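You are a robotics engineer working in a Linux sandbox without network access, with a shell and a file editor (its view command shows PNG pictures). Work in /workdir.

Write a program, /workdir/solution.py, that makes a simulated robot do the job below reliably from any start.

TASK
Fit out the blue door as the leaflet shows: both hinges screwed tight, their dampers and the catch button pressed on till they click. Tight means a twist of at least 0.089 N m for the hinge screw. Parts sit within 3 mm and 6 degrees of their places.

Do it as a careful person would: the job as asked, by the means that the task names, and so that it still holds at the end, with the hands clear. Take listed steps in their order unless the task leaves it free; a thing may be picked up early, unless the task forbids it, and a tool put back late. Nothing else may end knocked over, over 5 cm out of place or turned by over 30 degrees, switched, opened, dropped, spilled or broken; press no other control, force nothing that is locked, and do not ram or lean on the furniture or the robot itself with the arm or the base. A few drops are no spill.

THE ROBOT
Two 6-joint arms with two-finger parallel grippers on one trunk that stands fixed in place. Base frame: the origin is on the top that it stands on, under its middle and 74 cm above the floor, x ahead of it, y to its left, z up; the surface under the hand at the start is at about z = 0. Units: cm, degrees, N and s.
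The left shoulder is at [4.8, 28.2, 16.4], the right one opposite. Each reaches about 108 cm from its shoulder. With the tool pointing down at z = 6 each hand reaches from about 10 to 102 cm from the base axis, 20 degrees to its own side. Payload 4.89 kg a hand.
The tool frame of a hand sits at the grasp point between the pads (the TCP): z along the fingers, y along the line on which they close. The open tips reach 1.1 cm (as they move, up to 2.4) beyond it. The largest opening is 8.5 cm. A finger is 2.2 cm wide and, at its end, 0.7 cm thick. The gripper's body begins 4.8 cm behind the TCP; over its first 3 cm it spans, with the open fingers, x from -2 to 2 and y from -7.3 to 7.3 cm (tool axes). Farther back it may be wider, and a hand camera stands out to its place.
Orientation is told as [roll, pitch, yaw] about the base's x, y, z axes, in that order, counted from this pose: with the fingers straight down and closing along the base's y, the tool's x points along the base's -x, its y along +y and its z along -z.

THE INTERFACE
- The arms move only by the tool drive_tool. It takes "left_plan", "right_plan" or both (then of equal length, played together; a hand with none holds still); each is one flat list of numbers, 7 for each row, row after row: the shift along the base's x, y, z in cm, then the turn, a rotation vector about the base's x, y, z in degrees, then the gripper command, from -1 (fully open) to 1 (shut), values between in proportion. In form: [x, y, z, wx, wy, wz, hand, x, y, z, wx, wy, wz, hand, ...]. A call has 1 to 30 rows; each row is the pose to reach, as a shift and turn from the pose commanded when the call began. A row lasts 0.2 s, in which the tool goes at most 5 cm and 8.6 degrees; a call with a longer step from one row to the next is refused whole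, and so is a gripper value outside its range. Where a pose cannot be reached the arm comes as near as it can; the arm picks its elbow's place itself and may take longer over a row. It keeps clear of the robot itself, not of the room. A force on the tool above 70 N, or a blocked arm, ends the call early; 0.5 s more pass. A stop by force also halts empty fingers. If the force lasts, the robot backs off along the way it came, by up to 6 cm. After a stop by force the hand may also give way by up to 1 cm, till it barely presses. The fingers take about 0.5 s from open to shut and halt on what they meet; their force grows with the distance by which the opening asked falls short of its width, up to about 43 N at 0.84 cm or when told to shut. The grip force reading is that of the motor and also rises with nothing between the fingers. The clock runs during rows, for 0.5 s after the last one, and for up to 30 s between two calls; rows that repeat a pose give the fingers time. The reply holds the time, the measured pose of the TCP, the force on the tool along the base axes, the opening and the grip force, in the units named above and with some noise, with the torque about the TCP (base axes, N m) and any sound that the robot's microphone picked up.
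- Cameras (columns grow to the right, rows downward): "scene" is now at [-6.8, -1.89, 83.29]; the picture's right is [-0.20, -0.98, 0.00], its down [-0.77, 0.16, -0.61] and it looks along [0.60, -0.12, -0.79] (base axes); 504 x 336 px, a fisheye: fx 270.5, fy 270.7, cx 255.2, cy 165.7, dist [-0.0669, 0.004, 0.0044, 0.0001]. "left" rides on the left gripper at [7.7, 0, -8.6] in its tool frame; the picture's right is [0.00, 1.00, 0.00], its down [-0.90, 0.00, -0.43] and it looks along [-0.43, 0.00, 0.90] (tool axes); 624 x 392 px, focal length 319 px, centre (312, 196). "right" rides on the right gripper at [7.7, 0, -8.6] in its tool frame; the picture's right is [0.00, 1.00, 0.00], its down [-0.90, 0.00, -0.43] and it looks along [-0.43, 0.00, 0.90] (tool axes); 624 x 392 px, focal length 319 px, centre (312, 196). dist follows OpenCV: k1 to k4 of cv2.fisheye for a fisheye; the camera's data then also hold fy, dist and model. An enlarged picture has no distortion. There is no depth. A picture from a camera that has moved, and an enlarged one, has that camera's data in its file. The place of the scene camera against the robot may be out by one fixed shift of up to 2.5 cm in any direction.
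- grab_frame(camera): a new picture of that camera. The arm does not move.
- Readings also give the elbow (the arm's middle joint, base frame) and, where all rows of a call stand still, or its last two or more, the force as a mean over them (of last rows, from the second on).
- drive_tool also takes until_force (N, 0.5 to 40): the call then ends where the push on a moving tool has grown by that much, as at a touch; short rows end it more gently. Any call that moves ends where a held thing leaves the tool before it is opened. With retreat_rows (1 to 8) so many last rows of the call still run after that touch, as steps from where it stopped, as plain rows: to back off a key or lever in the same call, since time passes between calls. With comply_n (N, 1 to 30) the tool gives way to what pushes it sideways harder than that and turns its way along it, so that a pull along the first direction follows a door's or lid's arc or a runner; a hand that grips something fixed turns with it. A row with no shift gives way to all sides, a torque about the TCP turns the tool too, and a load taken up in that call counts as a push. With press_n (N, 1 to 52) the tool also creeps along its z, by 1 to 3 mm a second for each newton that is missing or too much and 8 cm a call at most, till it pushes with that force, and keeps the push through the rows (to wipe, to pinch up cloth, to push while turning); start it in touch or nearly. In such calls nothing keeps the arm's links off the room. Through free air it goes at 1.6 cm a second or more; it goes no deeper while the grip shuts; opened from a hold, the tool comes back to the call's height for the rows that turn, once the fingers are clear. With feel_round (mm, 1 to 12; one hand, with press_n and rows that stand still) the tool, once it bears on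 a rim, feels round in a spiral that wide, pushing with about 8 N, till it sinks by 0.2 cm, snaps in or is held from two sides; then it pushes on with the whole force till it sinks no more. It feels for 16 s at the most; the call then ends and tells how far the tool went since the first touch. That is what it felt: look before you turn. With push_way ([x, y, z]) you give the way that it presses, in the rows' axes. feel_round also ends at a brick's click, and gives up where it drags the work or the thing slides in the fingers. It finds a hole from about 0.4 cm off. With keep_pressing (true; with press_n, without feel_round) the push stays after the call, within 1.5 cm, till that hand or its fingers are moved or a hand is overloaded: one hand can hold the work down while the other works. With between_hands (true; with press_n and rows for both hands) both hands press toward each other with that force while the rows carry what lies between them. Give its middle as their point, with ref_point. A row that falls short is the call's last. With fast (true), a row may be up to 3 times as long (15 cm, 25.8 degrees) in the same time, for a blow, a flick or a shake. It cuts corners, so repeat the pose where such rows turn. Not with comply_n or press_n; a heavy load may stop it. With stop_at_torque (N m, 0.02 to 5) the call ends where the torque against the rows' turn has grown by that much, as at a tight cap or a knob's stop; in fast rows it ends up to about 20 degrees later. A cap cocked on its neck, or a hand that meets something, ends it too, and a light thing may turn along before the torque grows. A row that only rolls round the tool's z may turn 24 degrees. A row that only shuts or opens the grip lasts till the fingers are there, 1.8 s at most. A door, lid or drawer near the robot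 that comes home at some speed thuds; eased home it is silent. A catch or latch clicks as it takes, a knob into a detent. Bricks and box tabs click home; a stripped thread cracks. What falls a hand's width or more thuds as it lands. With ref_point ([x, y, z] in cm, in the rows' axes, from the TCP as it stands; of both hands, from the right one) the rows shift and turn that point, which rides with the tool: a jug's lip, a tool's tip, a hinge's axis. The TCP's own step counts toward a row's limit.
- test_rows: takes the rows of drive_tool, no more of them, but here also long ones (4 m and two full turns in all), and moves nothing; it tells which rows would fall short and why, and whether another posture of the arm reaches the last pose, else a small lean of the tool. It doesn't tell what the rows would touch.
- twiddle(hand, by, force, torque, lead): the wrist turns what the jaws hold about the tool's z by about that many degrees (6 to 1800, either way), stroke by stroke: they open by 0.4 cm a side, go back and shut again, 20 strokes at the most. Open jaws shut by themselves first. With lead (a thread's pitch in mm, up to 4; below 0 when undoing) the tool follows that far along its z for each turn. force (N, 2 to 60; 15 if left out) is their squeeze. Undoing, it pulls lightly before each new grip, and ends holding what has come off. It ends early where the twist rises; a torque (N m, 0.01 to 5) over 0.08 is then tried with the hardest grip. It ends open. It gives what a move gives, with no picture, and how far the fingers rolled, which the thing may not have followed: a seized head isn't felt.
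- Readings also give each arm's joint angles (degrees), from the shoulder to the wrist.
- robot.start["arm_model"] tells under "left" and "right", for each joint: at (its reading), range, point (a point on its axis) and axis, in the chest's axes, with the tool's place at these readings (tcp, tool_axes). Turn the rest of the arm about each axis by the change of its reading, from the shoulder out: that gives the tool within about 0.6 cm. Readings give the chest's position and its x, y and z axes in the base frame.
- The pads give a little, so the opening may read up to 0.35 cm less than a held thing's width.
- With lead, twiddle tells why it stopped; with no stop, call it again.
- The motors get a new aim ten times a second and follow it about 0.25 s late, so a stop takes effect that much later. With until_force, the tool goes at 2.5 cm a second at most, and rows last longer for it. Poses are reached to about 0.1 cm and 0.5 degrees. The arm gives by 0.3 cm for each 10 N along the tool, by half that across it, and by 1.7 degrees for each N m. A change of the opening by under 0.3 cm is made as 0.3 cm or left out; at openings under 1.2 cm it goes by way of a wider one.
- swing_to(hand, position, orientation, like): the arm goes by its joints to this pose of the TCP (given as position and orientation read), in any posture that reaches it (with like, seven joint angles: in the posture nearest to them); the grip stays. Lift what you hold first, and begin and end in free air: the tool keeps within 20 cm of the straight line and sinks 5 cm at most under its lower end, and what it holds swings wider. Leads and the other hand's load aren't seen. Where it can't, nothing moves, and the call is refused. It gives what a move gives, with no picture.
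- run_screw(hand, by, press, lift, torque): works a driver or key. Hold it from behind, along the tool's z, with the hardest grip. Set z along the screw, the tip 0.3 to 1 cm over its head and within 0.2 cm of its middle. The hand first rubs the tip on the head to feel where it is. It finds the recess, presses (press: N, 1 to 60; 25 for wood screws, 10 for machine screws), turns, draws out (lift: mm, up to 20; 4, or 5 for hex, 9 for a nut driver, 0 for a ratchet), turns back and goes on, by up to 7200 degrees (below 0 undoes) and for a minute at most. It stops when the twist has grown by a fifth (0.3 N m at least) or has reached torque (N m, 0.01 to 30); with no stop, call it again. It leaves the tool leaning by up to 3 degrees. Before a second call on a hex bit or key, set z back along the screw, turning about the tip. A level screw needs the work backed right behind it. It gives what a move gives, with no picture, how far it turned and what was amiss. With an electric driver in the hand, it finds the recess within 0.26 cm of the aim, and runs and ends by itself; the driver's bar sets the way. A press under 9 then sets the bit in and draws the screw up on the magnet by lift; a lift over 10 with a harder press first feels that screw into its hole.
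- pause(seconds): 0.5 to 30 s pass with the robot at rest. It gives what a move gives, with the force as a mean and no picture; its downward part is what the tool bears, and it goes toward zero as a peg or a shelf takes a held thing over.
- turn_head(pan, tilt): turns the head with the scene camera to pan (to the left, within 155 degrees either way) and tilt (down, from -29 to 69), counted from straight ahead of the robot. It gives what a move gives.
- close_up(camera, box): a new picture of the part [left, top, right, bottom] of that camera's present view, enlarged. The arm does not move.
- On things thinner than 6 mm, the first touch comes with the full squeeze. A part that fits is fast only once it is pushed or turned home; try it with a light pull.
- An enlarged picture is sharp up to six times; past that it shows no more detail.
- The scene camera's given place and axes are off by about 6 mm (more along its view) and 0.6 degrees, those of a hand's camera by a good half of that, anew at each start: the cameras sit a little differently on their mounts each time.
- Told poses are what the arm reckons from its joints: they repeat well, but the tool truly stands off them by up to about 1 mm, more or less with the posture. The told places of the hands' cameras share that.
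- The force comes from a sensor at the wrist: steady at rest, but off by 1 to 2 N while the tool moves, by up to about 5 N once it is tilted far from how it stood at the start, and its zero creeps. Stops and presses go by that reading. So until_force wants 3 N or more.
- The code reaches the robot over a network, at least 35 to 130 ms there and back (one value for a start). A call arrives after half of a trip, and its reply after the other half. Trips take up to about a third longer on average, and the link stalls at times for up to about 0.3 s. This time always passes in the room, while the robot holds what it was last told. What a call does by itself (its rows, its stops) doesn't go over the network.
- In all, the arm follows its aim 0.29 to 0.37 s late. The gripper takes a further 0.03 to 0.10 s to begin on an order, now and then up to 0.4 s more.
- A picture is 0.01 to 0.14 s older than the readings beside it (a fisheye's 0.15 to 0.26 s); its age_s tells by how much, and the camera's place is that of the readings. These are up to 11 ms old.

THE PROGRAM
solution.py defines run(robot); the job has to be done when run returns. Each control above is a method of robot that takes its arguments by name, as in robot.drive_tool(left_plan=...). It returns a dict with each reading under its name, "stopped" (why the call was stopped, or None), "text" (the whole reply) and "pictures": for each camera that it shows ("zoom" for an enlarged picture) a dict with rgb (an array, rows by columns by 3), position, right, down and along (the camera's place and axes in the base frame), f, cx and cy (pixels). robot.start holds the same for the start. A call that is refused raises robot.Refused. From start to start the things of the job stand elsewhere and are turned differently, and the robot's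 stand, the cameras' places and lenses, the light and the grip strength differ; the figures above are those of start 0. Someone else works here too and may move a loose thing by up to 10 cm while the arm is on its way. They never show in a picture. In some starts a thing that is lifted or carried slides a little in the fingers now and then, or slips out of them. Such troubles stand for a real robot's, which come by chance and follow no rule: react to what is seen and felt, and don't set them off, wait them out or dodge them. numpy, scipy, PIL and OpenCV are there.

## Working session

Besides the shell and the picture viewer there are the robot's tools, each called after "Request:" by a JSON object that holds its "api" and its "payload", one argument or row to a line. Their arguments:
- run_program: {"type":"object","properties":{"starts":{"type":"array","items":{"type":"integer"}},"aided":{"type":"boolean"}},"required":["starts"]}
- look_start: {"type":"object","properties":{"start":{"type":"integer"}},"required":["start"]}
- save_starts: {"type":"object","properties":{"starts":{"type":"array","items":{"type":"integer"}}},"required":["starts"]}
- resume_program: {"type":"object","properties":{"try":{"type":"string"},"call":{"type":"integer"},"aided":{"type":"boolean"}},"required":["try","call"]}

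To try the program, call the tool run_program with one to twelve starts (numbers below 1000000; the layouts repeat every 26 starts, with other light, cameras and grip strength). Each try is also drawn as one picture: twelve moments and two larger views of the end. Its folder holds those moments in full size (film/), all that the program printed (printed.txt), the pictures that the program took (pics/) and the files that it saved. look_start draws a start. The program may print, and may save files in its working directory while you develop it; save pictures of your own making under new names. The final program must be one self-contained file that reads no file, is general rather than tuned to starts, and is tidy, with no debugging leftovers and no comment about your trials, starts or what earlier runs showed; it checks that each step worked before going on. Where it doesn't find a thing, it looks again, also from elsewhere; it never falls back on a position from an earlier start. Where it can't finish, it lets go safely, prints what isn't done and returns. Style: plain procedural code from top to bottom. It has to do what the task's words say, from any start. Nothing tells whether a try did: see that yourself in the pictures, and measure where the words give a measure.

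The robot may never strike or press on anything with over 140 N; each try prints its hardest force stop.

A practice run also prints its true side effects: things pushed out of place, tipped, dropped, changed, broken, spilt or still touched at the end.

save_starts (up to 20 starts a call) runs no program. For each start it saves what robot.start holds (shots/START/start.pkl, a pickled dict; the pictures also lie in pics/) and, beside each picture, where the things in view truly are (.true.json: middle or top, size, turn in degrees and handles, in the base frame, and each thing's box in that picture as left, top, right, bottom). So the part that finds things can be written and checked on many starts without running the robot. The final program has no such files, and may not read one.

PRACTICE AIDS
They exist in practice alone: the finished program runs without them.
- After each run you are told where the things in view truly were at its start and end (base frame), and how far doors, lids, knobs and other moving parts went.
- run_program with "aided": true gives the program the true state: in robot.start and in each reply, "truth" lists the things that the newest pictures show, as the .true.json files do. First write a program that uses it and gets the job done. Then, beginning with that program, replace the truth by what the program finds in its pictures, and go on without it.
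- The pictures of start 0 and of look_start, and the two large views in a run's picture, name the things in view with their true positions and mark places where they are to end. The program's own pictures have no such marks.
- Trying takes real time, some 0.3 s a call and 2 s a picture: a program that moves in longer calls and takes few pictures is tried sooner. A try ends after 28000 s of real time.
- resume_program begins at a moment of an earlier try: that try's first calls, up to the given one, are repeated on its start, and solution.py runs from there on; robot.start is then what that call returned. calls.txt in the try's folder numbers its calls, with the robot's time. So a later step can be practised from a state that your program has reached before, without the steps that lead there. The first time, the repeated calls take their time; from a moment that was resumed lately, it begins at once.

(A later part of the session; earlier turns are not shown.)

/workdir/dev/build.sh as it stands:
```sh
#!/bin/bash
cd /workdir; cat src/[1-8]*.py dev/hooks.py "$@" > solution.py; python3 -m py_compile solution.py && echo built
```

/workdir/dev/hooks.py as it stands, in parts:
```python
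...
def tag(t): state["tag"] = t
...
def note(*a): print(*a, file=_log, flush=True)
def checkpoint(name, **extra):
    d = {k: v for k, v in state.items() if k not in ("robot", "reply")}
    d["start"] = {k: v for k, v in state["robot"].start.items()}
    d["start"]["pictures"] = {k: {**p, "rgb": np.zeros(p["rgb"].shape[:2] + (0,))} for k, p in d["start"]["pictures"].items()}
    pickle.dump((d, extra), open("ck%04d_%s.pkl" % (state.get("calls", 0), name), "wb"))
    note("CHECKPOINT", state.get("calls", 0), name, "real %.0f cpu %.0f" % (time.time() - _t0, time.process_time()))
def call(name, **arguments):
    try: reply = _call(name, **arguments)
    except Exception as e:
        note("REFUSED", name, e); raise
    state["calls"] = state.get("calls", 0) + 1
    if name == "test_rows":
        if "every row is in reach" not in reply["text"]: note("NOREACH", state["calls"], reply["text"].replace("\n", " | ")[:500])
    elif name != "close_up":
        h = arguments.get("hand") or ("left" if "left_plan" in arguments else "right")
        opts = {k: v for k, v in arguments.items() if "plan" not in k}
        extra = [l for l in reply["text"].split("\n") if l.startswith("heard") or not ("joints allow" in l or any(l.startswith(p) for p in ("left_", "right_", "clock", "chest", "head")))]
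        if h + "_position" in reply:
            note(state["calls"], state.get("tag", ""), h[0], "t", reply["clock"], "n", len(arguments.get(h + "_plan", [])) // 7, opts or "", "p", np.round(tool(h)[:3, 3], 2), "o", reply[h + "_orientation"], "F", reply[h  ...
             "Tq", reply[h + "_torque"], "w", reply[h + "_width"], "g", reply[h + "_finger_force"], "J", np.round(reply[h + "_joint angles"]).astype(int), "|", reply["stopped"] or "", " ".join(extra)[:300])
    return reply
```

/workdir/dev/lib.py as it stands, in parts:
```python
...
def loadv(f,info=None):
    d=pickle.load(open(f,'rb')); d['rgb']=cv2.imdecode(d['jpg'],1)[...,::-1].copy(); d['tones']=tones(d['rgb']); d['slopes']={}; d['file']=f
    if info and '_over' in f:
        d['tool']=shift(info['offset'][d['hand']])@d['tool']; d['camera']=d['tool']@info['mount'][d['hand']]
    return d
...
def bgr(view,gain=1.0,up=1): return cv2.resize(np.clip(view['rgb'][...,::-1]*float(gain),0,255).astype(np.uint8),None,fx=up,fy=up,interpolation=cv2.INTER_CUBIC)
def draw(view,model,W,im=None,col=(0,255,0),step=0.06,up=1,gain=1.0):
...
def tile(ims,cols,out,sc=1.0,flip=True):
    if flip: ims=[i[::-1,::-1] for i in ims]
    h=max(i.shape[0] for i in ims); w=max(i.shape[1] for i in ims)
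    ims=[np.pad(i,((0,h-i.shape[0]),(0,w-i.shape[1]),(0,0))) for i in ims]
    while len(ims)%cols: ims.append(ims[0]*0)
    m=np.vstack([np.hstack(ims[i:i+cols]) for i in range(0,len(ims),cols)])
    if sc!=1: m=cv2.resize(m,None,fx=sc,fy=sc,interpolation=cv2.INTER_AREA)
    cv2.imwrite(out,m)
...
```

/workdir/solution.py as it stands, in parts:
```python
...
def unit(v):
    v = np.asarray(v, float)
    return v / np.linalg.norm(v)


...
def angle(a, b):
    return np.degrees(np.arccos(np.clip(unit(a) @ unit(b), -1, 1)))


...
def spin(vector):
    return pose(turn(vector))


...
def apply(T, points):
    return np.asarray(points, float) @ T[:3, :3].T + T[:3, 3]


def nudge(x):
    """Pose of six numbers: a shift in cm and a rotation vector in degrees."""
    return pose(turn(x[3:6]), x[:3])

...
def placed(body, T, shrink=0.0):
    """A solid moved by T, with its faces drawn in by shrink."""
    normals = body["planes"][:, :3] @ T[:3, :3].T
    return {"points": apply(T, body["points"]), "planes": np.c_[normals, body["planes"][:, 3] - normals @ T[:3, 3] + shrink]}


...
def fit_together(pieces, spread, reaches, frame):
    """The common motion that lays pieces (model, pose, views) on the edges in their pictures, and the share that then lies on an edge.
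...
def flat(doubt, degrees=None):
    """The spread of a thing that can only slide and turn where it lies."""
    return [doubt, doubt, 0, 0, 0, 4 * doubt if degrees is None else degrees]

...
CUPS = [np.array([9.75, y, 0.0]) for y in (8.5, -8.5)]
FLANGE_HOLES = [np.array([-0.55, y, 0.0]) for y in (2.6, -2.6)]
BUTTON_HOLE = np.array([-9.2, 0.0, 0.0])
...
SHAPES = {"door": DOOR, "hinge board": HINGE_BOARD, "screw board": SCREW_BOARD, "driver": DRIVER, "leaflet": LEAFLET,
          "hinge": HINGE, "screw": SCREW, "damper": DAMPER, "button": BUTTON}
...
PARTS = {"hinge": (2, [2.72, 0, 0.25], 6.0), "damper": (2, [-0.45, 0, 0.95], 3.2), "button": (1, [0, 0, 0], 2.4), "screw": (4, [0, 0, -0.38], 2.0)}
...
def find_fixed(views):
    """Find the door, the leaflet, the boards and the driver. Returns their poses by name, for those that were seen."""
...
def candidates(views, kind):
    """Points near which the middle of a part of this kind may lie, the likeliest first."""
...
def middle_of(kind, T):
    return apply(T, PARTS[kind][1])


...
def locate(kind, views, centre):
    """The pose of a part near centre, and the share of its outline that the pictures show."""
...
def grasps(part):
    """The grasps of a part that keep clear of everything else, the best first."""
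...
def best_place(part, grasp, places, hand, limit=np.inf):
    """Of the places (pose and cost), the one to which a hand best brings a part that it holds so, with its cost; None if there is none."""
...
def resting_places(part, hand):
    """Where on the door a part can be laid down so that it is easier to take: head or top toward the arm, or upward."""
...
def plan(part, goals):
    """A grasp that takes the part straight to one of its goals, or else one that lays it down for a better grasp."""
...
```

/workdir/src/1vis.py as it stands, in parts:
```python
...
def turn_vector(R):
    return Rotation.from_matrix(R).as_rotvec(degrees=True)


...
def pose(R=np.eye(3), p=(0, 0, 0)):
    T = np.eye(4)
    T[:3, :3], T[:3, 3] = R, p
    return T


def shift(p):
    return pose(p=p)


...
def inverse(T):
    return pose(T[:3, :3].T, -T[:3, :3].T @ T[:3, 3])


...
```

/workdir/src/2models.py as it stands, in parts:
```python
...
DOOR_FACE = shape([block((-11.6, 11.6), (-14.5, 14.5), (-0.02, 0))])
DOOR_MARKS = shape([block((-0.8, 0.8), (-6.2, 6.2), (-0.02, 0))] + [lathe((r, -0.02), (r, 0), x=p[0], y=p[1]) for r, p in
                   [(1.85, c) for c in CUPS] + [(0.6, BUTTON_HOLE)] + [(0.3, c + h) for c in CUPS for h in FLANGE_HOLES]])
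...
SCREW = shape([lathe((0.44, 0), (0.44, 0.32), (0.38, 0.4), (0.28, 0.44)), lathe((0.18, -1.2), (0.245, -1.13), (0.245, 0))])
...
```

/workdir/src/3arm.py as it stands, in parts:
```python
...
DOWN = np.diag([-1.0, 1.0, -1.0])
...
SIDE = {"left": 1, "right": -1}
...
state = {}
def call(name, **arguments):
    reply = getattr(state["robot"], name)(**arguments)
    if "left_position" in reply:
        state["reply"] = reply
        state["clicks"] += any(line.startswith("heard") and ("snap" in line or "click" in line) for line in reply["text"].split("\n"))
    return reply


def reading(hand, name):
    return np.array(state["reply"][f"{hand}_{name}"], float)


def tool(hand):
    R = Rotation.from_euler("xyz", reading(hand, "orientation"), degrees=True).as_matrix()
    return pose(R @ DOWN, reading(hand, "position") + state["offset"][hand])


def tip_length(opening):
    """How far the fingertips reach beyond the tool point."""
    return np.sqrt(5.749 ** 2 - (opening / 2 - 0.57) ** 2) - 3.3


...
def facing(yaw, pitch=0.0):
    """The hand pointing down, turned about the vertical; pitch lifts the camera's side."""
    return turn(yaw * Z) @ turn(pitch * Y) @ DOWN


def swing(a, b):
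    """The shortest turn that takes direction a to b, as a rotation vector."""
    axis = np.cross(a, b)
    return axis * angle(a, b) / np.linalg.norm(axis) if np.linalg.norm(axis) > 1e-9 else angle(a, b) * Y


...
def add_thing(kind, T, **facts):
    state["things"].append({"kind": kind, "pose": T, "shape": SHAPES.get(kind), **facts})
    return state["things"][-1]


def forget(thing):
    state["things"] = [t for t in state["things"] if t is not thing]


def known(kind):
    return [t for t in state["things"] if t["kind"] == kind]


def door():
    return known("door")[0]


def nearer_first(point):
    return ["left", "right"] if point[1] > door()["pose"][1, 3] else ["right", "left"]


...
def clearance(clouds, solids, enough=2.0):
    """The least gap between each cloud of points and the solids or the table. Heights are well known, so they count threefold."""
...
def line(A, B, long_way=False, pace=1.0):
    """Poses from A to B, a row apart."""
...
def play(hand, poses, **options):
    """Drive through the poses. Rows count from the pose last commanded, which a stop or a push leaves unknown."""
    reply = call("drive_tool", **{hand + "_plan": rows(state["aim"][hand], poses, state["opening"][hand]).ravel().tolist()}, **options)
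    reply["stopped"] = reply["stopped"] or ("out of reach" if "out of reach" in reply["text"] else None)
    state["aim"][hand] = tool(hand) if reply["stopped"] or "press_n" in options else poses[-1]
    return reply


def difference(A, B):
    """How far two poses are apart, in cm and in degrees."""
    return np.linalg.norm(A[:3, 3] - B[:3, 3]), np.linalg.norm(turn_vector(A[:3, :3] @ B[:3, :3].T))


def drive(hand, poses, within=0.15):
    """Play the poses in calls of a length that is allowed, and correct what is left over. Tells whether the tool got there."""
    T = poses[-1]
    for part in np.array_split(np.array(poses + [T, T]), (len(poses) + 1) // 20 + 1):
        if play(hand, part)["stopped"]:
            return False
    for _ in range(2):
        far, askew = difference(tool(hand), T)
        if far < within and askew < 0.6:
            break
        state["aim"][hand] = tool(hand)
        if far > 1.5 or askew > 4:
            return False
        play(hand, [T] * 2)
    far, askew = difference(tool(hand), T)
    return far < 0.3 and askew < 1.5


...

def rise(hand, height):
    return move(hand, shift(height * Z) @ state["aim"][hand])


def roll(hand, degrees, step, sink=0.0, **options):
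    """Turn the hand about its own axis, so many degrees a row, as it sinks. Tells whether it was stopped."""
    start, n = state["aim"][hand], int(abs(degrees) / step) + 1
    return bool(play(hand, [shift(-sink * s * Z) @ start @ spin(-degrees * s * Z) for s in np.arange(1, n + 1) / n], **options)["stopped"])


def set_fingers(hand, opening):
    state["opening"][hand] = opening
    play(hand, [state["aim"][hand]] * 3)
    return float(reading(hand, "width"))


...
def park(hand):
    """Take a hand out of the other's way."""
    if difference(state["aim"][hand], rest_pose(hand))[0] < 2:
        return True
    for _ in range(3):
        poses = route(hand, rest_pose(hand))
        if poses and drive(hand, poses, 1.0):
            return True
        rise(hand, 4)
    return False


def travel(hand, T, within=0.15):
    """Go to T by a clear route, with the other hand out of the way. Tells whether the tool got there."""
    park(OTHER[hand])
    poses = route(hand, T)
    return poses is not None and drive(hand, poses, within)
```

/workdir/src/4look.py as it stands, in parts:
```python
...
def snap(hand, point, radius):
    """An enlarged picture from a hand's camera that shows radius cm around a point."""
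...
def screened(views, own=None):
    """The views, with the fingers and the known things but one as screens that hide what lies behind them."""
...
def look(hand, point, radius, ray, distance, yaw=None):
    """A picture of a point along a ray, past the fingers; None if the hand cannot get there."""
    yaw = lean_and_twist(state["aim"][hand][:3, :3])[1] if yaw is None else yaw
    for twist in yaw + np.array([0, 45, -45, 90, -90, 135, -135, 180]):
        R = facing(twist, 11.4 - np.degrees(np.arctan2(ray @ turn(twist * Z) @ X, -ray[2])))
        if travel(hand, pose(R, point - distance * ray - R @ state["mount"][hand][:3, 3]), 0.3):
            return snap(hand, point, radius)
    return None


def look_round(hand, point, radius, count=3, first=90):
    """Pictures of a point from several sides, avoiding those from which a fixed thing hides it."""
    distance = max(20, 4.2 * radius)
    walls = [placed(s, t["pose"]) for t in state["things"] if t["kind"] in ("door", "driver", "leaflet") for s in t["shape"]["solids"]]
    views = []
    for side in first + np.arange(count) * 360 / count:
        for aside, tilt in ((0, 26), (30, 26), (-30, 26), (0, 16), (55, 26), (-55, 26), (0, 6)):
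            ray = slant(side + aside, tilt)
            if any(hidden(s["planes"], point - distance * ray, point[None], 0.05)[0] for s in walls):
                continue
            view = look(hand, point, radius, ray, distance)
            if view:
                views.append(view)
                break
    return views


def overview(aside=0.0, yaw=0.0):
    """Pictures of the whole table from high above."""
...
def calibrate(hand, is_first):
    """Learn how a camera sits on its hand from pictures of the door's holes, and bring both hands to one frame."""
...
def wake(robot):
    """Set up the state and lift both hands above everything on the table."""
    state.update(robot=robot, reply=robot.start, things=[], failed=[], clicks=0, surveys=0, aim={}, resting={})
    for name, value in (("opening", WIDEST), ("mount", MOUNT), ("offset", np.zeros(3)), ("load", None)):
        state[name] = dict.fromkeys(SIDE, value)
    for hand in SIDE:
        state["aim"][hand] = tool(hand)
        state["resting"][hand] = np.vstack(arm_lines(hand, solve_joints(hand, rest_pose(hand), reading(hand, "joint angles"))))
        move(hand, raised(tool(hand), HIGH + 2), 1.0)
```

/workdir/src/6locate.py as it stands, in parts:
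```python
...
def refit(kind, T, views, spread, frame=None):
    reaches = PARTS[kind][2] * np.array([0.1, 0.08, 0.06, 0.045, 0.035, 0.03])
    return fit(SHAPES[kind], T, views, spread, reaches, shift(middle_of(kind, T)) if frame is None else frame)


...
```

View /tmp/b.png

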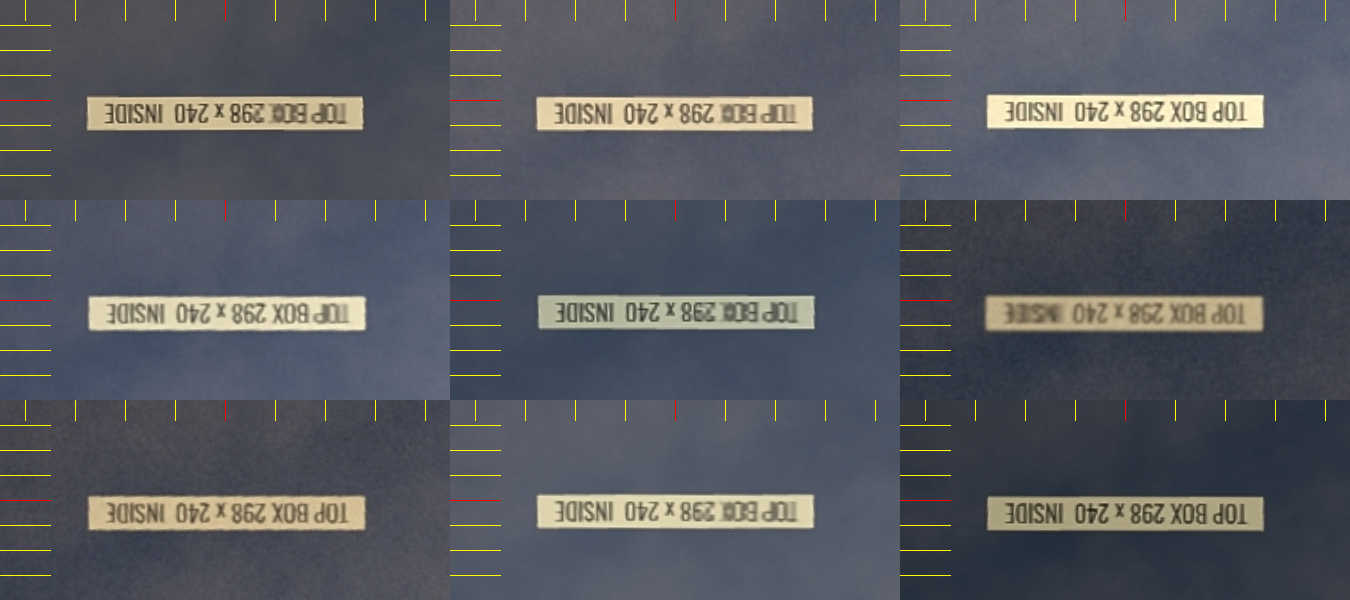

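```bash
cd /workdir; sed -i 's/block((-0.8, 0.8), (-6.2, 6.2), (-0.02, 0))/block((-0.25, 1.25), (-5.6, 5.6), (-0.02, 0))/' src/2models.py; ls runs/041_start1/*set_screw* | head -5; cd dev; cat > t.py <<'EOF'
from lib import *
fs=sorted(glob.glob('/workdir/runs/041_start1/*set_screw*'))[:2]
v0,v=loadv(fs[0]),loadv(fs[1])
state.update(things=[],load={'left':None,'right':None})
held=pose(DOWN,[0,0,2.18+.16])
T=v['tool']@held; frame=v['tool']@shift([0,0,2.18])
vs=screened([v])
ims=[bgr(v0,1.3),bgr(v,1.3)]
for sp in ([0.05, 0.03, 0.05, 1, 2.5, 1],[0.2, 0.03, 0.2, 2, 12, 2],[0.2, 0.1, 0.2, .3, 12, .3]):
    B,s=refit('screw',T,vs,sp,frame); d=inverse(frame)@B@inverse(T)@frame
    print(d[:3,3],turn_vector(d[:3,:3]),s)
    ims.append(draw(vs[0],SCREW,B,gain=1.6,up=3,step=.03)[392:784,624:1248])
ims.append(bgr(v,1.6,3)[392:784,624:1248])
tile(ims,2,'/tmp/b.png')
EOF
OMP_NUM_THREADS=1 python3 t.py
```

```text
runs/041_start1/v096_set_screw.pkl
runs/041_start1/v097_set_screw.pkl
runs/041_start1/v117_set_screw.pkl
runs/041_start1/v163_set_screw.pkl
[ 0.005 -0.008  0.001] [-0.281  0.769 -0.013] 0.4451034856826029
[ 0.018 -0.028 -0.017] [ 3.04   1.746 -0.074] 0.5622158478391865
[ 0.004 -0.061  0.   ] [ 0.118  2.062 -0.002] 0.4383012679513521
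```

View /tmp/b.png

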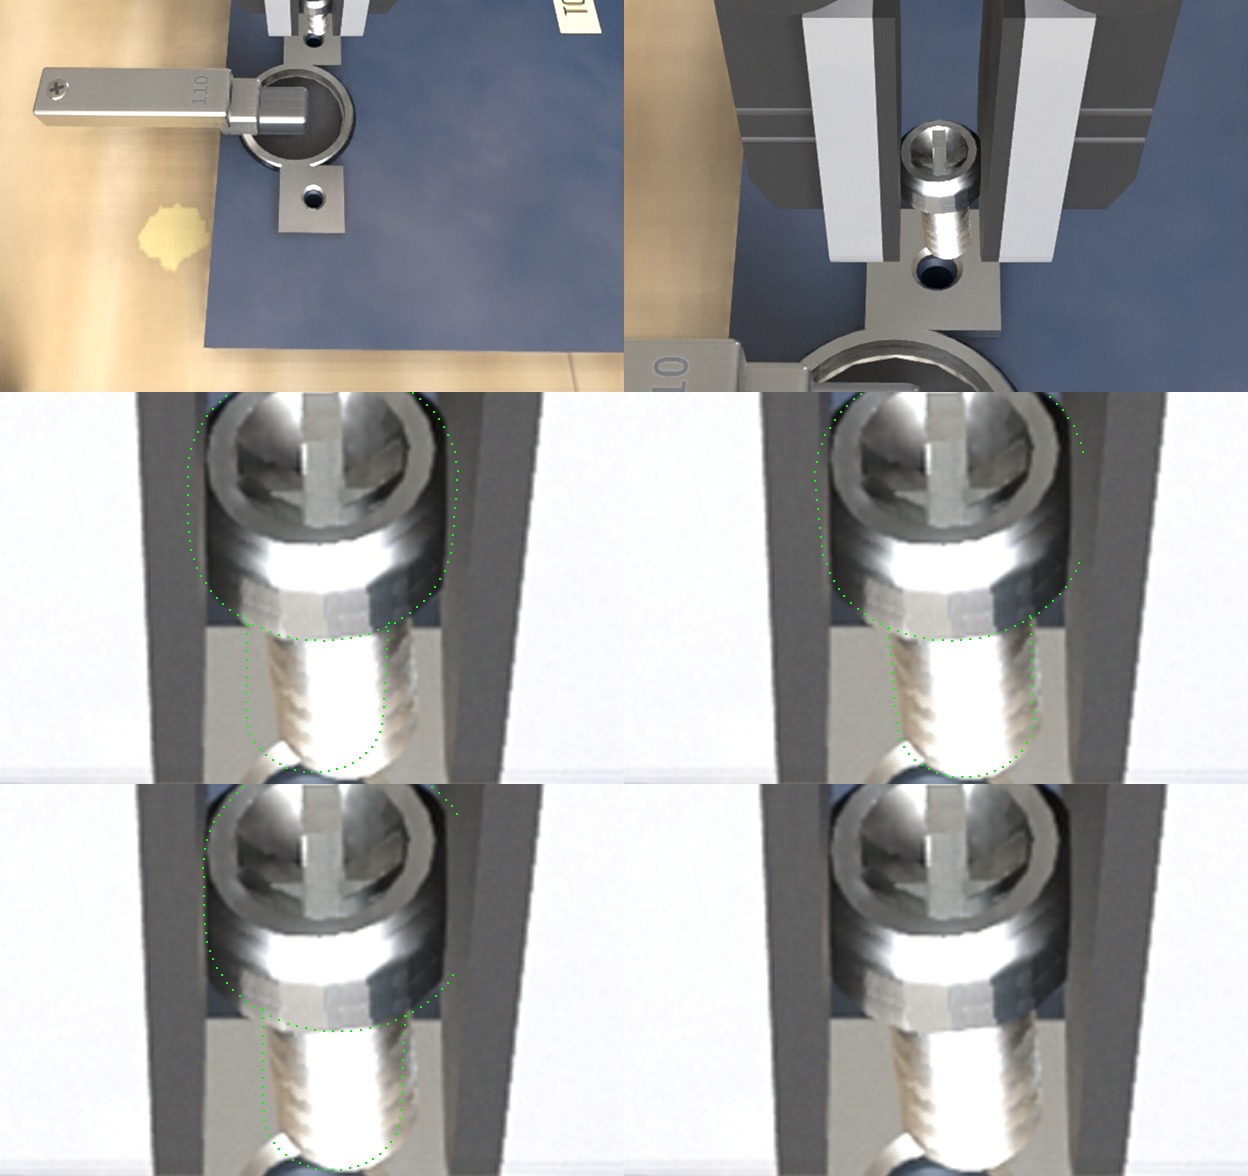

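```bash
cd /workdir; python3 - <<'EOF'
s=open('src/3arm.py').read()
a=s.index('def drive(hand, poses, within'); b=s.index('def rise(')
s=s[:a]+'''def drive(hand, poses):
    """Play the poses in calls of a length that is allowed, and correct what is left over. Tells whether the tool got there."""
    T = poses[-1]
    for part in np.array_split(np.array(poses + [T, T]), (len(poses) + 1) // 20 + 1):
        if play(hand, part)["stopped"]:
            return False
    far, askew = difference(tool(hand), T)
    if far > 0.22 or askew > 0.9:
        state["aim"][hand] = tool(hand)
        if far < 1.5 and askew < 4:
            play(hand, [T, T])
            far, askew = difference(tool(hand), T)
    return far < 0.35 and askew < 1.5


def move(hand, T):
    return drive(hand, line(state["aim"][hand], T, pace=0.5))


def lower(hand, T, force):
    """Go slowly to T, making up for how far the fingertips stand off their aim, and stop at a touch. Returns how far short of T they are."""
    tips = tip_length(state["opening"][hand]) * Z
    state["aim"][hand] = shift(apply(tool(hand), tips) - apply(state["aim"][hand], tips)) @ state["aim"][hand]
    start = state["aim"][hand][:3, 3]
    steps = np.linspace(start, T[:3, 3], min(27, int(np.linalg.norm(T[:3, 3] - start) / 0.12) + 1) + 1)[1:]
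    play(hand, [pose(T[:3, :3], p) for p in steps] + [T, T], until_force=force)
    return np.linalg.norm(apply(tool(hand), tips) - apply(T, tips))


'''+s[b:]
s=s.replace("drive(hand, poses, 1.0)","drive(hand, poses)").replace("def travel(hand, T, within=0.15):","def travel(hand, T):").replace("drive(hand, poses, within)","drive(hand, poses)")
s=s.replace('''    reply = getattr(state["robot"], name)(**arguments)
''','''    """Use one of the robot's controls. A refused call has moved nothing and counts as stopped."""
    try:
        reply = getattr(state["robot"], name)(**arguments)
    except state["robot"].Refused as refusal:
        return {"stopped": "refused", "text": str(refusal)}
''')
open('src/3arm.py','w').write(s)
s=open('src/4look.py').read()
s=s.replace('state["mount"][hand][:3, 3]), 0.3):','state["mount"][hand][:3, 3])):').replace("HIGH + 2), 1.0)","HIGH + 2))")
open('src/4look.py','w').write(s)
EOF
cat > src/8job.py <<'EOF'

# ---------------------------------------------------------------- keeping track of things

SEEN = 0.25


def loose(kind=None):
    return [t for t in state["things"] if t["kind"] in PARTS and kind in (None, t["kind"]) and "seat" not in t]


def fitted():
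    return [t for t in state["things"] if "seat" in t]


def set_pose(thing, T):
    """Note where a thing is; what is fitted to the door goes with it."""
    thing["pose"] = T
    for part in fitted():
        part["pose"] = door()["pose"] @ part["seat"]


def attach(part, seat):
    part["seat"], part["pose"] = seat, door()["pose"] @ seat


def track(thing, views, point, but=None):
    """Follow the door or a board, which slide easily, in pictures of a point. Tells whether the pictures show it."""
    pieces = [(t["shape"], t["pose"], screened(views, t)) for t in [thing] + (fitted() if thing is door() else []) if t is not but]
    motion, share = fit_together(pieces, flat(0.3, 1.0 if thing is door() else 0.2), [0.6, 0.4, 0.25, 0.15, 0.1, 0.07], shift(point))
    note("track", thing["kind"], apply(motion, point) - point, turn_vector(motion[:3, :3])[2].round(2), "share %.2f" % share)  # DEV
    if share > SEEN:
        set_pose(thing, motion @ thing["pose"])
    return share > SEEN


def note_fixed(views):
    for kind, T in find_fixed(views).items():
        set_pose((known(kind) or [add_thing(kind, T)])[0], T)


def look_over_table():
    """Find the fixed things in an overview, which is taken from elsewhere each time. Returns its pictures."""
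    tag("over")  # DEV
    views = overview(*((0, 0), (4, 60), (-3, -60))[state["surveys"] % 3])
    state["surveys"] += 1
    note_fixed(views)
    return views


def inspect(part):
    """Look closely at the place where a part should be, and note how it lies. Tells whether it is there."""
    kind, radius = part["kind"], PARTS[part["kind"]][2]
    tag("see_" + kind)  # DEV
    for attempt in range(2):
        centre, views = middle_of(kind, part["pose"]), []
        for hand in nearer_first(centre):
            views += look_round(hand, centre, radius, 90 + 60 * attempt) if len(views) < 2 else []
        if len(views) < 2:
            return False
        part["pose"], share = locate(kind, views, centre)
        middle = middle_of(kind, part["pose"])
        note("located", kind, middle, "from", centre, "tilt", angle(part["pose"][:3, 2], Z).round(), "share %.2f" % share)  # DEV
        if share < SEEN - 0.08 or (share > SEEN + 0.07 and np.linalg.norm((middle - centre)[:2]) < radius / 2):
            break
    slabs = [(t, placed(t["shape"]["solids"][0], t["pose"])) for t in known("door") + known("hinge board") + known("screw board")]
    if (share < SEEN + 0.03 or clearance(middle[None, None], [s for _, s in slabs])[0] < 0.1
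            or any(np.linalg.norm(middle_of(kind, t["pose"]) - middle) < radius / 5 for t in known(kind) if t is not part)):
        return False
    for thing, slab in slabs:
        if kind == "screw" and clearance(np.array([[[*middle[:2], 0.8]]]), [slab])[0] < 1.9:
            track(thing, views, middle)
    return True


def find_parts(views):
    """Seek the parts that are missing in an overview."""
    for kind, (count, middle, _) in PARTS.items():
        places = itertools.islice(candidates(views, kind), count + 4)
        while len(known(kind)) < count and (centre := next(places, None)) is not None:
            part = add_thing(kind, shift(centre - middle))
            if not inspect(part):
                forget(part)


def next_part(kind):
    """The loose part of this kind that is easiest to take, freshly looked at; None if none is found."""
    for attempt in range(4):
        if state["lost"] or not loose(kind):
            state["lost"] = False
            for part in loose() if attempt > 1 else ():
                forget(part)
            find_parts(look_over_table())
        if loose(kind):
            part = min(loose(kind), key=lambda p: (not p.get("laid"), min([g["cost"] for g in grasps(p)] + [99]) + 3 * p.get("setbacks", 0)))
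            if inspect(part):
                return part
            forget(part)
            state["lost"] = True
    return None

# ---------------------------------------------------------------- handling

def holding(hand):
    """Whether the part is still between the fingers; one that is gone has to be sought again."""
    if state["load"][hand] and reading(hand, "width") < 0.25:
        note("SLIPPED OUT")  # DEV
        state["load"][hand], state["lost"] = None, True
    return state["load"][hand] is not None


def upward_force(hand):
    return reading(hand, "contact_force")[2]


def resists(hand, free):
    """Whether what the hand holds stands a light pull; free is the force that was read in free air."""
    rise(hand, 0.3)
    note("pull %.1f" % (free - upward_force(hand)))  # DEV
    return free - upward_force(hand) > 3.3


def take(part, grasp):
    """Pick a part up. Tells whether it is in the hand."""
    hand, kind, up = grasp["hand"], part["kind"], grasp["up"]
    tag("take_" + kind)  # DEV
    set_fingers(hand, grasp["opening"])
    if not travel(hand, shift(2.5 * up) @ grasp["tool"]):
        return False
    view = snap(hand, middle_of(kind, part["pose"]), PARTS[kind][2])
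    T, share = refit(kind, part["pose"], screened([view], part), flat(0.15, 2))
    note("hover", (T - part["pose"])[:3, 3], "%.1f share %.2f" % (difference(T, part["pose"])[1], share))  # DEV
    if share < SEEN - 0.05 or difference(T, part["pose"])[0] > 0.4:
        return False
    G = T @ inverse(part["pose"]) @ grasp["tool"]
    if move(hand, shift(1.8 * up) @ G) and lower(hand, G, 5) < 0.17:
        free = upward_force(hand)
        part["held"] = inverse(tool(hand)) @ G @ grasp["held"]
        part["held"][1, 3] = grasp["held"][1, 3]
        width = set_fingers(hand, 0)
        if width > 0.25 and (grasp["rough"] or abs(width - grasp["width"]) < 0.25) and not (part.get("was set") and resists(hand, free)):
            forget(part)
            state["load"][hand] = part
            move(hand, shift(2.5 * up) @ G)
            return holding(hand)
        set_fingers(hand, grasp["opening"])
    move(hand, shift(2.5 * up) @ G)
    return False


def look_at_load(hand, grasp):
    """Measure how the part sits between the pads, where it can slide and swing. Tells whether the picture shows it."""
    part = state["load"][hand]
    kind, T, frame = part["kind"], tool(hand) @ part["held"], tool(hand) @ shift(grasp["contact"])
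    views = screened([snap(hand, middle_of(kind, T), PARTS[kind][2])], part)
    starts = [frame @ nudge([0, 0, 0, degrees, 0, 0]) @ inverse(frame) @ T for degrees in (0, 3, -3)]
    best, share = max((refit(kind, start, views, [0.05, 0.03, 0.05, 2, 3, 2], frame) for start in starts), key=lambda f: f[1])
    d = inverse(frame) @ best @ inverse(T) @ frame  # DEV
    note("load", kind, d[:3, 3], turn_vector(d[:3, :3]), "share %.2f" % share)  # DEV
    for x, z, degrees in itertools.product((-0.35, 0, 0.35), (-0.3, 0, 0.3), (-22, 0, 22)):
        start = frame @ nudge([x, 0, z, 0, degrees, 0]) @ inverse(frame) @ T
        other, other_share = refit(kind, start, views, [0.2, 0.03, 0.2, 3, 12, 3], frame)
        if other_share > share + 0.08:
            best, share = other, other_share - 0.07
            d = inverse(frame) @ best @ inverse(T) @ frame  # DEV
            note("load slid", kind, d[:3, 3], turn_vector(d[:3, :3]), "share %.2f" % other_share)  # DEV
    if share > SEEN - 0.05:
        part["held"] = inverse(tool(hand)) @ best
    return share > SEEN - 0.05


def let_go(hand):
    """Open a little and leave the part where it is."""
    part, state["load"][hand] = state["load"][hand], None
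    part["pose"] = tool(hand) @ part["held"]
    state["things"].append(part)
    set_fingers(hand, max(reading(hand, "width") + 0.7, 1.4))
    rise(hand, 3)


def lay_down(hand, grasp):
    """Set the part in the hand down on the door, by touch."""
    part = state["load"][hand]
    tag("lay_" + part["kind"])  # DEV
    for _ in range(3):
        end = best_place(part, {**grasp, "held": part["held"]}, resting_places(part, hand), hand)
        if (end and travel(hand, shift(1.6 * Z) @ end[0] @ inverse(part["held"]))) or not holding(hand):
            break
        rise(hand, 3)
    for _ in range(16):
        if not holding(hand) or lower(hand, shift(-2.5 * Z) @ state["aim"][hand], 4) > 0.2:
            break
    if holding(hand):
        part["laid"] = True
        let_go(hand)

# ---------------------------------------------------------------- fitting

# How far above its seat a part comes to rest when it is set in, and how far above that its lower end is clear.
ENTRY = {"hinge": (0.0, 1.6), "screw": (1.05, 0.6), "damper": (0.15, 1.2), "button": (0.2, 1.2)}
TIGHT = 0.089
LEAD = 0.18


def entries(kind, seat):
    """The poses in which a part can be set on its seat, with their costs."""
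    return [(door()["pose"] @ seat @ shift(ENTRY[kind][0] * Z) @ spin(a * Z), 0) for a in (range(0, 360, 20) if kind in ("screw", "button") else [0])]


def set_in(hand, grasp, seat):
    """Bring the part in the hand to its seat, set it in and let go. Tells whether it went in; a screw that did stands a pull."""
    part = state["load"][hand]
    kind = part["kind"]
    tag("set_" + kind)  # DEV
    for _ in range(4):
        end = holding(hand) and best_place(part, {**grasp, "held": part["held"]}, entries(kind, seat), hand)
        if not end:
            return False
        entry, E = inverse(door()["pose"]) @ end[0], end[0] @ inverse(part["held"])
        if not travel(hand, shift(3.5 * Z - 3.5 * unit(E[:3, 0] * [1, 1, 0])) @ E):
            continue
        spot = apply(door()["pose"], seat[:3, 3])
        if not track(door(), [snap(hand, spot, 5.5)], spot):
            look_over_table()
            continue
        if not holding(hand) or not look_at_load(hand, grasp):
            return False
        E = door()["pose"] @ entry @ inverse(part["held"])
        if not best_place(part, {**grasp, "held": part["held"]}, [(door()["pose"] @ entry, 0)], hand):
            continue
        if move(hand, shift(3 * Z) @ E) and move(hand, shift(ENTRY[kind][1] * Z) @ E) and holding(hand):
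            free = upward_force(hand)
            lower(hand, shift(-0.4 * Z) @ E, 6)
            note("entry", (tool(hand) @ part["held"] - door()["pose"] @ entry)[:3, 3])  # DEV
            if holding(hand) and tool(hand)[2, 3] - E[2, 3] < 0.25 and (kind != "screw" or resists(hand, free)):
                part["was set"] = True
                let_go(hand)
                return True
        note("SETBACK entry")  # DEV
        rise(hand, 3)
    return False


def measure(hand, part, seat, heights):
    """Look at a part on its seat, at about one of these heights above it. Returns its pose against the seat; None if it isn't there."""
    kind = part["kind"]
    for attempt in range(2):
        tag("check_" + kind)  # DEV
        spot = middle_of(kind, door()["pose"] @ seat @ shift(np.mean(heights) * Z))
        views = look_round(hand, spot, max(4.0, 1.2 * PARTS[kind][2]), 60 + 60 * attempt)
        if not track(door(), views, spot, part):
            look_over_table()
            continue
        S, views = door()["pose"] @ seat, screened(views, part)
        T, share = max((refit(kind, S @ shift(z * Z), views, [0.1, 0.1, 0.15, 2, 2, 2]) for z in heights), key=lambda f: f[1])
        off = inverse(S) @ T
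        note("measured", kind, off[:3, 3], turn_vector(off[:3, :3]), "share %.2f" % share)  # DEV
        if share > SEEN and np.linalg.norm(off[:2, 3]) < 0.27 and angle(off[:3, 2], Z) < 5:
            part["pose"] = T
            return off
    return None


def upright(hand, point, yaw=0):
    """The tool pointing down with its fingertips at a point of the door, turned so far from closing along the hinges' arms."""
    return door()["pose"] @ pose(facing(yaw - 90 * SIDE[hand]), point + tip_length(0.9) * Z)


def grips_head(hand):
    return 0.7 < set_fingers(hand, 0) < 1.05


def run_down(hand, seat, height):
    """Spin a screw in between the fingertips, in long strokes, till its head is just short of the flange."""
    tag("run")  # DEV
    set_fingers(hand, 1.4)
    if not travel(hand, upright(hand, seat[:3, 3] + (height + 1.2) * Z)):
        return
    strokes = int((height - 0.1) / LEAD * 360 / 240) + 1
    sink = (height - 0.1) / strokes
    stroke = 360 * sink / LEAD
    roll(hand, reading(hand, "joint angles")[6] + stroke / 2, 20)
    if lower(hand, shift(-1.1 * Z) @ state["aim"][hand], 5) < 0.17:
        for left in reversed(range(strokes)):
            if not grips_head(hand) or roll(hand, -stroke, 20, np.clip(height - 0.17, 0, sink)) or not left:
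                break
            height -= sink
            set_fingers(hand, 1.4)
            roll(hand, stroke, 20)
    set_fingers(hand, 1.4)
    rise(hand, 3)


def tighten(hand, seat):
    """Turn a screw in short strokes, clear of the hinge's knuckle, till it stands the twist. Tells whether it does."""
    tag("tighten")  # DEV
    set_fingers(hand, 1.4)
    if not travel(hand, upright(hand, seat[:3, 3] + 1.2 * Z)):
        return False
    lower(hand, upright(hand, seat[:3, 3] - 0.4 * Z), 4)
    flange = tool(hand)[2, 3] - upright(hand, seat[:3, 3])[2, 3]
    note("flange %.3f" % flange)  # DEV
    start, firm = upright(hand, seat[:3, 3] + (flange + 0.1) * Z, 35), 0
    if abs(flange) < 0.2 and rise(hand, 0.1):
        for _ in range(16):
            if not move(hand, start) or not grips_head(hand):
                break
            if firm == 2:
                roll(hand, -50, 2.5)
                firm += 1
                break
            stopped = roll(hand, -70, 4, stop_at_torque=TIGHT + 0.005)
            firm = firm + 1 if stopped and (firm == 0 or difference(tool(hand), start)[1] < 25) else int(stopped)
            set_fingers(hand, 1.4)
    set_fingers(hand, 1.4)
    rise(hand, 3)
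    return firm == 3


def screw_home(hand, screw, seat):
    """Screw a screw that stands in its hole down and tight. Tells whether it is."""
    for _ in range(6):
        off = measure(hand, screw, seat, np.arange(0, 1.2, 0.15))
        if off is None:
            continue
        attach(screw, seat @ shift(off[2, 3] * Z))
        if off[2, 3] > 0.25:
            run_down(hand, seat, off[2, 3])
        elif tighten(hand, seat):
            return True
    return False


def press_home(hand, part, seat):
    """Press a part with the shut fingertips till it clicks. Tells whether it has clicked and sits on its seat."""
    heights = [0, ENTRY[part["kind"]][0]]
    if measure(hand, part, seat, heights) is None:
        return False
    if state["clicks"]:
        return True
    tag("press")  # DEV
    # A damper overhangs the door, so it is pressed on its inner half, where the door doesn't tip.
    top = apply(seat, [-0.6, 0, 1.9] if part["kind"] == "damper" else [0, 0, 0.96])
    set_fingers(hand, 0)
    if travel(hand, upright(hand, top + 1.2 * Z)):
        lower(hand, upright(hand, top - 0.3 * Z), 5)
        for force in (22, 30, 38, 45, 52):
            if not state["clicks"]:
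                play(hand, [state["aim"][hand]] * 10, press_n=force)
        rise(hand, 3)
    return state["clicks"] > 0 and measure(hand, part, seat, heights) is not None


def make_fast(hand, part, seat):
    """Finish the work on a part that was set in. Tells whether it is as it should be."""
    checkpoint("fast", hand=hand, part=part, seat=seat)  # DEV
    if part["kind"] == "screw":
        attach(part, seat @ shift(ENTRY["screw"][0] * Z))
        return screw_home(hand, part, seat)
    if part["kind"] == "hinge":
        off = measure(hand, part, seat, [0])
        return off is not None and off[2, 3] < 0.25 and difference(off, np.eye(4))[1] < 2
    return press_home(hand, part, seat)


def install(kind, seat):
    """Fetch a part of this kind and fit it on a seat, which is given in the door's frame. Tells whether that worked."""
    for _ in range(12):
        checkpoint(kind)  # DEV
        part = next_part(kind)
        if part is None:
            return False
        grasp = plan(part, entries(kind, seat))
        note("PLAN", kind, grasp and {k: np.round(v, 2).tolist() if k not in ("hand", "rough", "direct") else v for k, v in grasp.items() if k not in ("tool", "held", "place")}, grasp and angle(grasp["tool"][:3, 2], -Z).round())  # DEV
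        if grasp is None or not take(part, grasp):
            note("SETBACK take")  # DEV
            part["setbacks"], part["laid"] = part.get("setbacks", 0) + 1, False
            state["failed"] += [grasp["tool"]] if grasp else []
            continue
        hand, state["clicks"] = grasp["hand"], 0
        if grasp["direct"] and set_in(hand, grasp, seat):
            if make_fast(hand, part, seat):
                attach(part, seat)
                return True
            note("SETBACK fast")  # DEV
            if kind == "screw":
                return False
            part["laid"] = True
        elif holding(hand):
            note("SETBACK set_in" if grasp["direct"] else "")  # DEV
            lay_down(hand, grasp)
    return False


def prepare():
    """Find the door, learn the cameras' places from it, and find the parts. Tells whether the door was found."""
    for _ in range(3):
        views = look_over_table()
        if known("door"):
            tag("cal")  # DEV
            calibrate("right", True)
            calibrate("left", False)
            for view in views:
                view["tool"] = shift(state["offset"][view["hand"]]) @ view["tool"]
                view["camera"] = view["tool"] @ state["mount"][view["hand"]]
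            note_fixed(views)
            find_parts(views)
            return True
    return False


STEPS = ([("hinge", cup) for cup in CUPS] + [("screw", cup + hole + 0.21 * Z) for cup in CUPS for hole in FLANGE_HOLES]
         + [("damper", cup + [4.5, 0, 0.88]) for cup in CUPS] + [("button", BUTTON_HOLE)])


def run(robot):
    steps = list(STEPS)
    wake(robot)
    if prepare():
        while steps and install(steps[0][0], shift(steps[0][1])):
            print(steps[0][0], "done", state["reply"]["clock"])  # DEV
            steps.pop(0)
    for hand in SIDE:
        park(hand)
    checkpoint("end")  # DEV
    print("Not done: " + ", ".join(kind for kind, _ in steps) if steps else "The door is fitted out.")
EOF
sed -i 's/def look_round(hand, point, radius, count=3, first=90):/def look_round(hand, point, radius, first):/; s/for side in first + np.arange(count) \* 360 \/ count:/for side in first + np.array([0, 120, 240]):/; s/"""Pictures of a point from several sides/"""Pictures of a point from three sides/; s/failed=\[\], clicks=0/failed=[], lost=False, clicks=0/' src/4look.py
echo 'def checkpoint(*a, **k): pass' >> dev/lib.py
cat > dev/resume.py <<'EOF'
# usage: resume.py checkpoint.pkl  -> builds solution.py that goes on from that checkpoint (call number in its name)
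import sys, base64, zlib, subprocess
blob = base64.b85encode(zlib.compress(open(sys.argv[1], 'rb').read(), 9)).decode()
extra = open(sys.argv[2]).read() if len(sys.argv) > 2 else ''
open('/tmp/res.py', 'w').write('''
import base64, zlib
BLOB = %r
class Proxy:
    def __init__(self, robot, start): self.__dict__.update(r=robot, start=start)
    def __getattr__(self, n): return getattr(self.r, n)
def restore(robot):
    d, extra = pickle.loads(zlib.decompress(base64.b85decode(BLOB)))
    start = d.pop("start")
    state.update(d); state.update(robot=Proxy(robot, start))
    for t in state["things"]: t["shape"] = SHAPES[t["kind"]]
    state["reply"] = robot.start if "left_position" in robot.start else state.get("last")
    return extra
def run(robot):
    extra = restore(robot)
    if "part" in extra:
        if not make_fast(**extra): return print("make_fast failed")
        attach(extra["part"], extra["seat"])
    steps = list(STEPS)[len(fitted()):][:LIMIT]
    while steps and install(steps[0][0], shift(steps[0][1])):
        print(steps[0][0], "done", state["reply"]["clock"])
        steps.pop(0)
    for hand in SIDE: park(hand)
    checkpoint("end")
    print("Not done:", [s[0] for s in steps])
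LIMIT = 9
''' % blob + extra)
subprocess.run(['/workdir/dev/build.sh', '/tmp/res.py'])
EOF
python3 - <<'EOF'
s=open('/workdir/dev/hooks.py').read()
s=s.replace('''    d["start"] = {''','''    d["last"] = {k: v for k, v in state["reply"].items() if k != "pictures"}
    d["start"] = {''')
s=s.replace('''    state["calls"] = state.get("calls", 0) + 1
''','''    if reply["stopped"] == "refused":
        note("REFUSED", name, reply["text"]); return reply
    state["calls"] = state.get("calls", 0) + 1
''').replace('reply["stopped"] == "refused"','reply.get("stopped") == "refused"')
open('/workdir/dev/hooks.py','w').write(s)
EOF
dev/build.sh
```

```text
built
```

Request:
{"api": "run_program", "payload": {
  "starts": [1,3]
}}

```text
start 1: the program ran to its end; ended at 1761 s after 1051 calls; force stops 0; side effects: none; picture: runs/044_start1/film.png
truly, at the start (base frame, cm): top-box door middle [36.5, -6.8, 0.9], turned -90.0 degrees; concealed hinge middle [21.4, 30.2, 1.7], turned 41.0 degrees; concealed hinge middle [28.0, 17.0, 1.9], turned 78.0 degrees; hinge screw middle [43.7, -24.2, 1.2], turned 156.0 degrees; hinge screw middle [45.0, -32.8, 1.8], turned -90.0 degrees; hinge screw middle [52.8, -19.7, 0.3], turned -6.0 degrees; hinge screw middle [42.7, -40.3, 1.2], turned -105.0 degrees; soft-close damper middle [40.8, 24.3, 1.9], turned -73.0 degrees; soft-close damper middle [39.5, 16.9, 1.9], turned 111.0 degrees; catch button middle [42.2, -30.4, 1.9], turned -177.0 degrees; screw parts board middle [36.0, -34.5, 1.0], turned -90.0 degrees; stubby screwdriver middle [30.0, -36.0, 2.6], turned -90.0 degrees; hinge leaflet middle [62.7, 30.4, 13.3], turned -89.0 degrees; hinge parts board middle [33.9, 25.4, 1.1], turned -93.0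 degrees
truly, at the end (base frame, cm): top-box door middle [35.9, -6.8, 0.9], turned -90.0 degrees; concealed hinge middle [48.3, 1.7, 2.1], turned -89.0 degrees; concealed hinge middle [48.3, -15.4, 2.1], turned -93.0 degrees; hinge screw middle [45.1, -12.7, 1.6], turned 91.0 degrees; hinge screw middle [45.1, -0.9, 1.6], turned -11.0 degrees; hinge screw middle [45.1, -16.8, 2.2], turned 23.0 degrees; soft-close damper middle [40.8, 24.3, 1.9], turned -73.0 degrees; soft-close damper middle [39.5, 16.9, 1.9], turned 111.0 degrees; catch button middle [42.2, -30.4, 1.9], turned -177.0 degrees; stubby screwdriver middle [30.0, -36.0, 2.6], turned -90.0 degrees; screw parts board middle [36.0, -34.5, 1.0], turned -90.0 degrees; hinge leaflet middle [62.7, 30.4, 13.3], turned -89.0 degrees
hinge done 296.1
hinge done 352.2
screw done 949.9
screw done 1226.5
screw done 1500.0
Not done: screw, damper, damper, button

start 3: the program ran to its end; ended at 1051 s after 674 calls; force stops 0; side effects: none; picture: runs/044_start3/film.png
truly, at the start (base frame, cm): top-box door middle [31.0, 0.0, 0.9], turned -90.0 degrees; concealed hinge middle [38.2, 43.4, 1.2], turned 46.0 degrees; concealed hinge middle [25.5, 21.9, 2.2], turned 74.0 degrees; soft-close damper middle [34.6, 30.3, 1.9], turned -142.0 degrees; soft-close damper middle [36.0, 17.4, 1.4], turned 90.0 degrees; hinge leaflet middle [56.1, 38.5, 13.3], turned -91.0 degrees; screw parts board middle [31.0, -29.5, 1.0], turned -90.0 degrees; hinge parts board middle [31.0, 29.5, 1.1], turned -90.0 degrees; stubby screwdriver middle [25.0, -31.0, 2.6], turned -90.0 degrees
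truly, at the end (base frame, cm): top-box door middle [30.8, -0.2, 0.9], turned -90.0 degrees; concealed hinge middle [43.2, 8.4, 2.1], turned -90.0 degrees; concealed hinge middle [43.3, -8.4, 2.1], turned -85.0 degrees; hinge screw middle [25.6, -22.0, 1.2], turned 54.0 degrees; hinge screw middle [27.5, -17.5, 0.3], turned -161.0 degrees; hinge screw middle [35.3, 16.5, 0.4], turned 95.0 degrees; hinge screw middle [39.9, 11.0, 2.2], turned -4.0 degrees; soft-close damper middle [34.6, 30.3, 1.9], turned -142.0 degrees; soft-close damper middle [35.9, 17.9, 1.4], turned 99.0 degrees; catch button middle [32.3, -22.1, 1.9], turned -78.0 degrees; hinge leaflet middle [56.1, 38.5, 13.3], turned -91.0 degrees; stubby screwdriver middle [25.0, -31.0, 2.6], turned -90.0 degrees; hinge parts board middle [31.0, 29.5, 1.1], turned -90.0 degrees; screw parts board middle [31.0, -29.5, 1.0], turned -90.0 degrees
hinge done 273.8
hinge done 329.2
Not done: screw, screw, screw, screw, damper, damper, button
```

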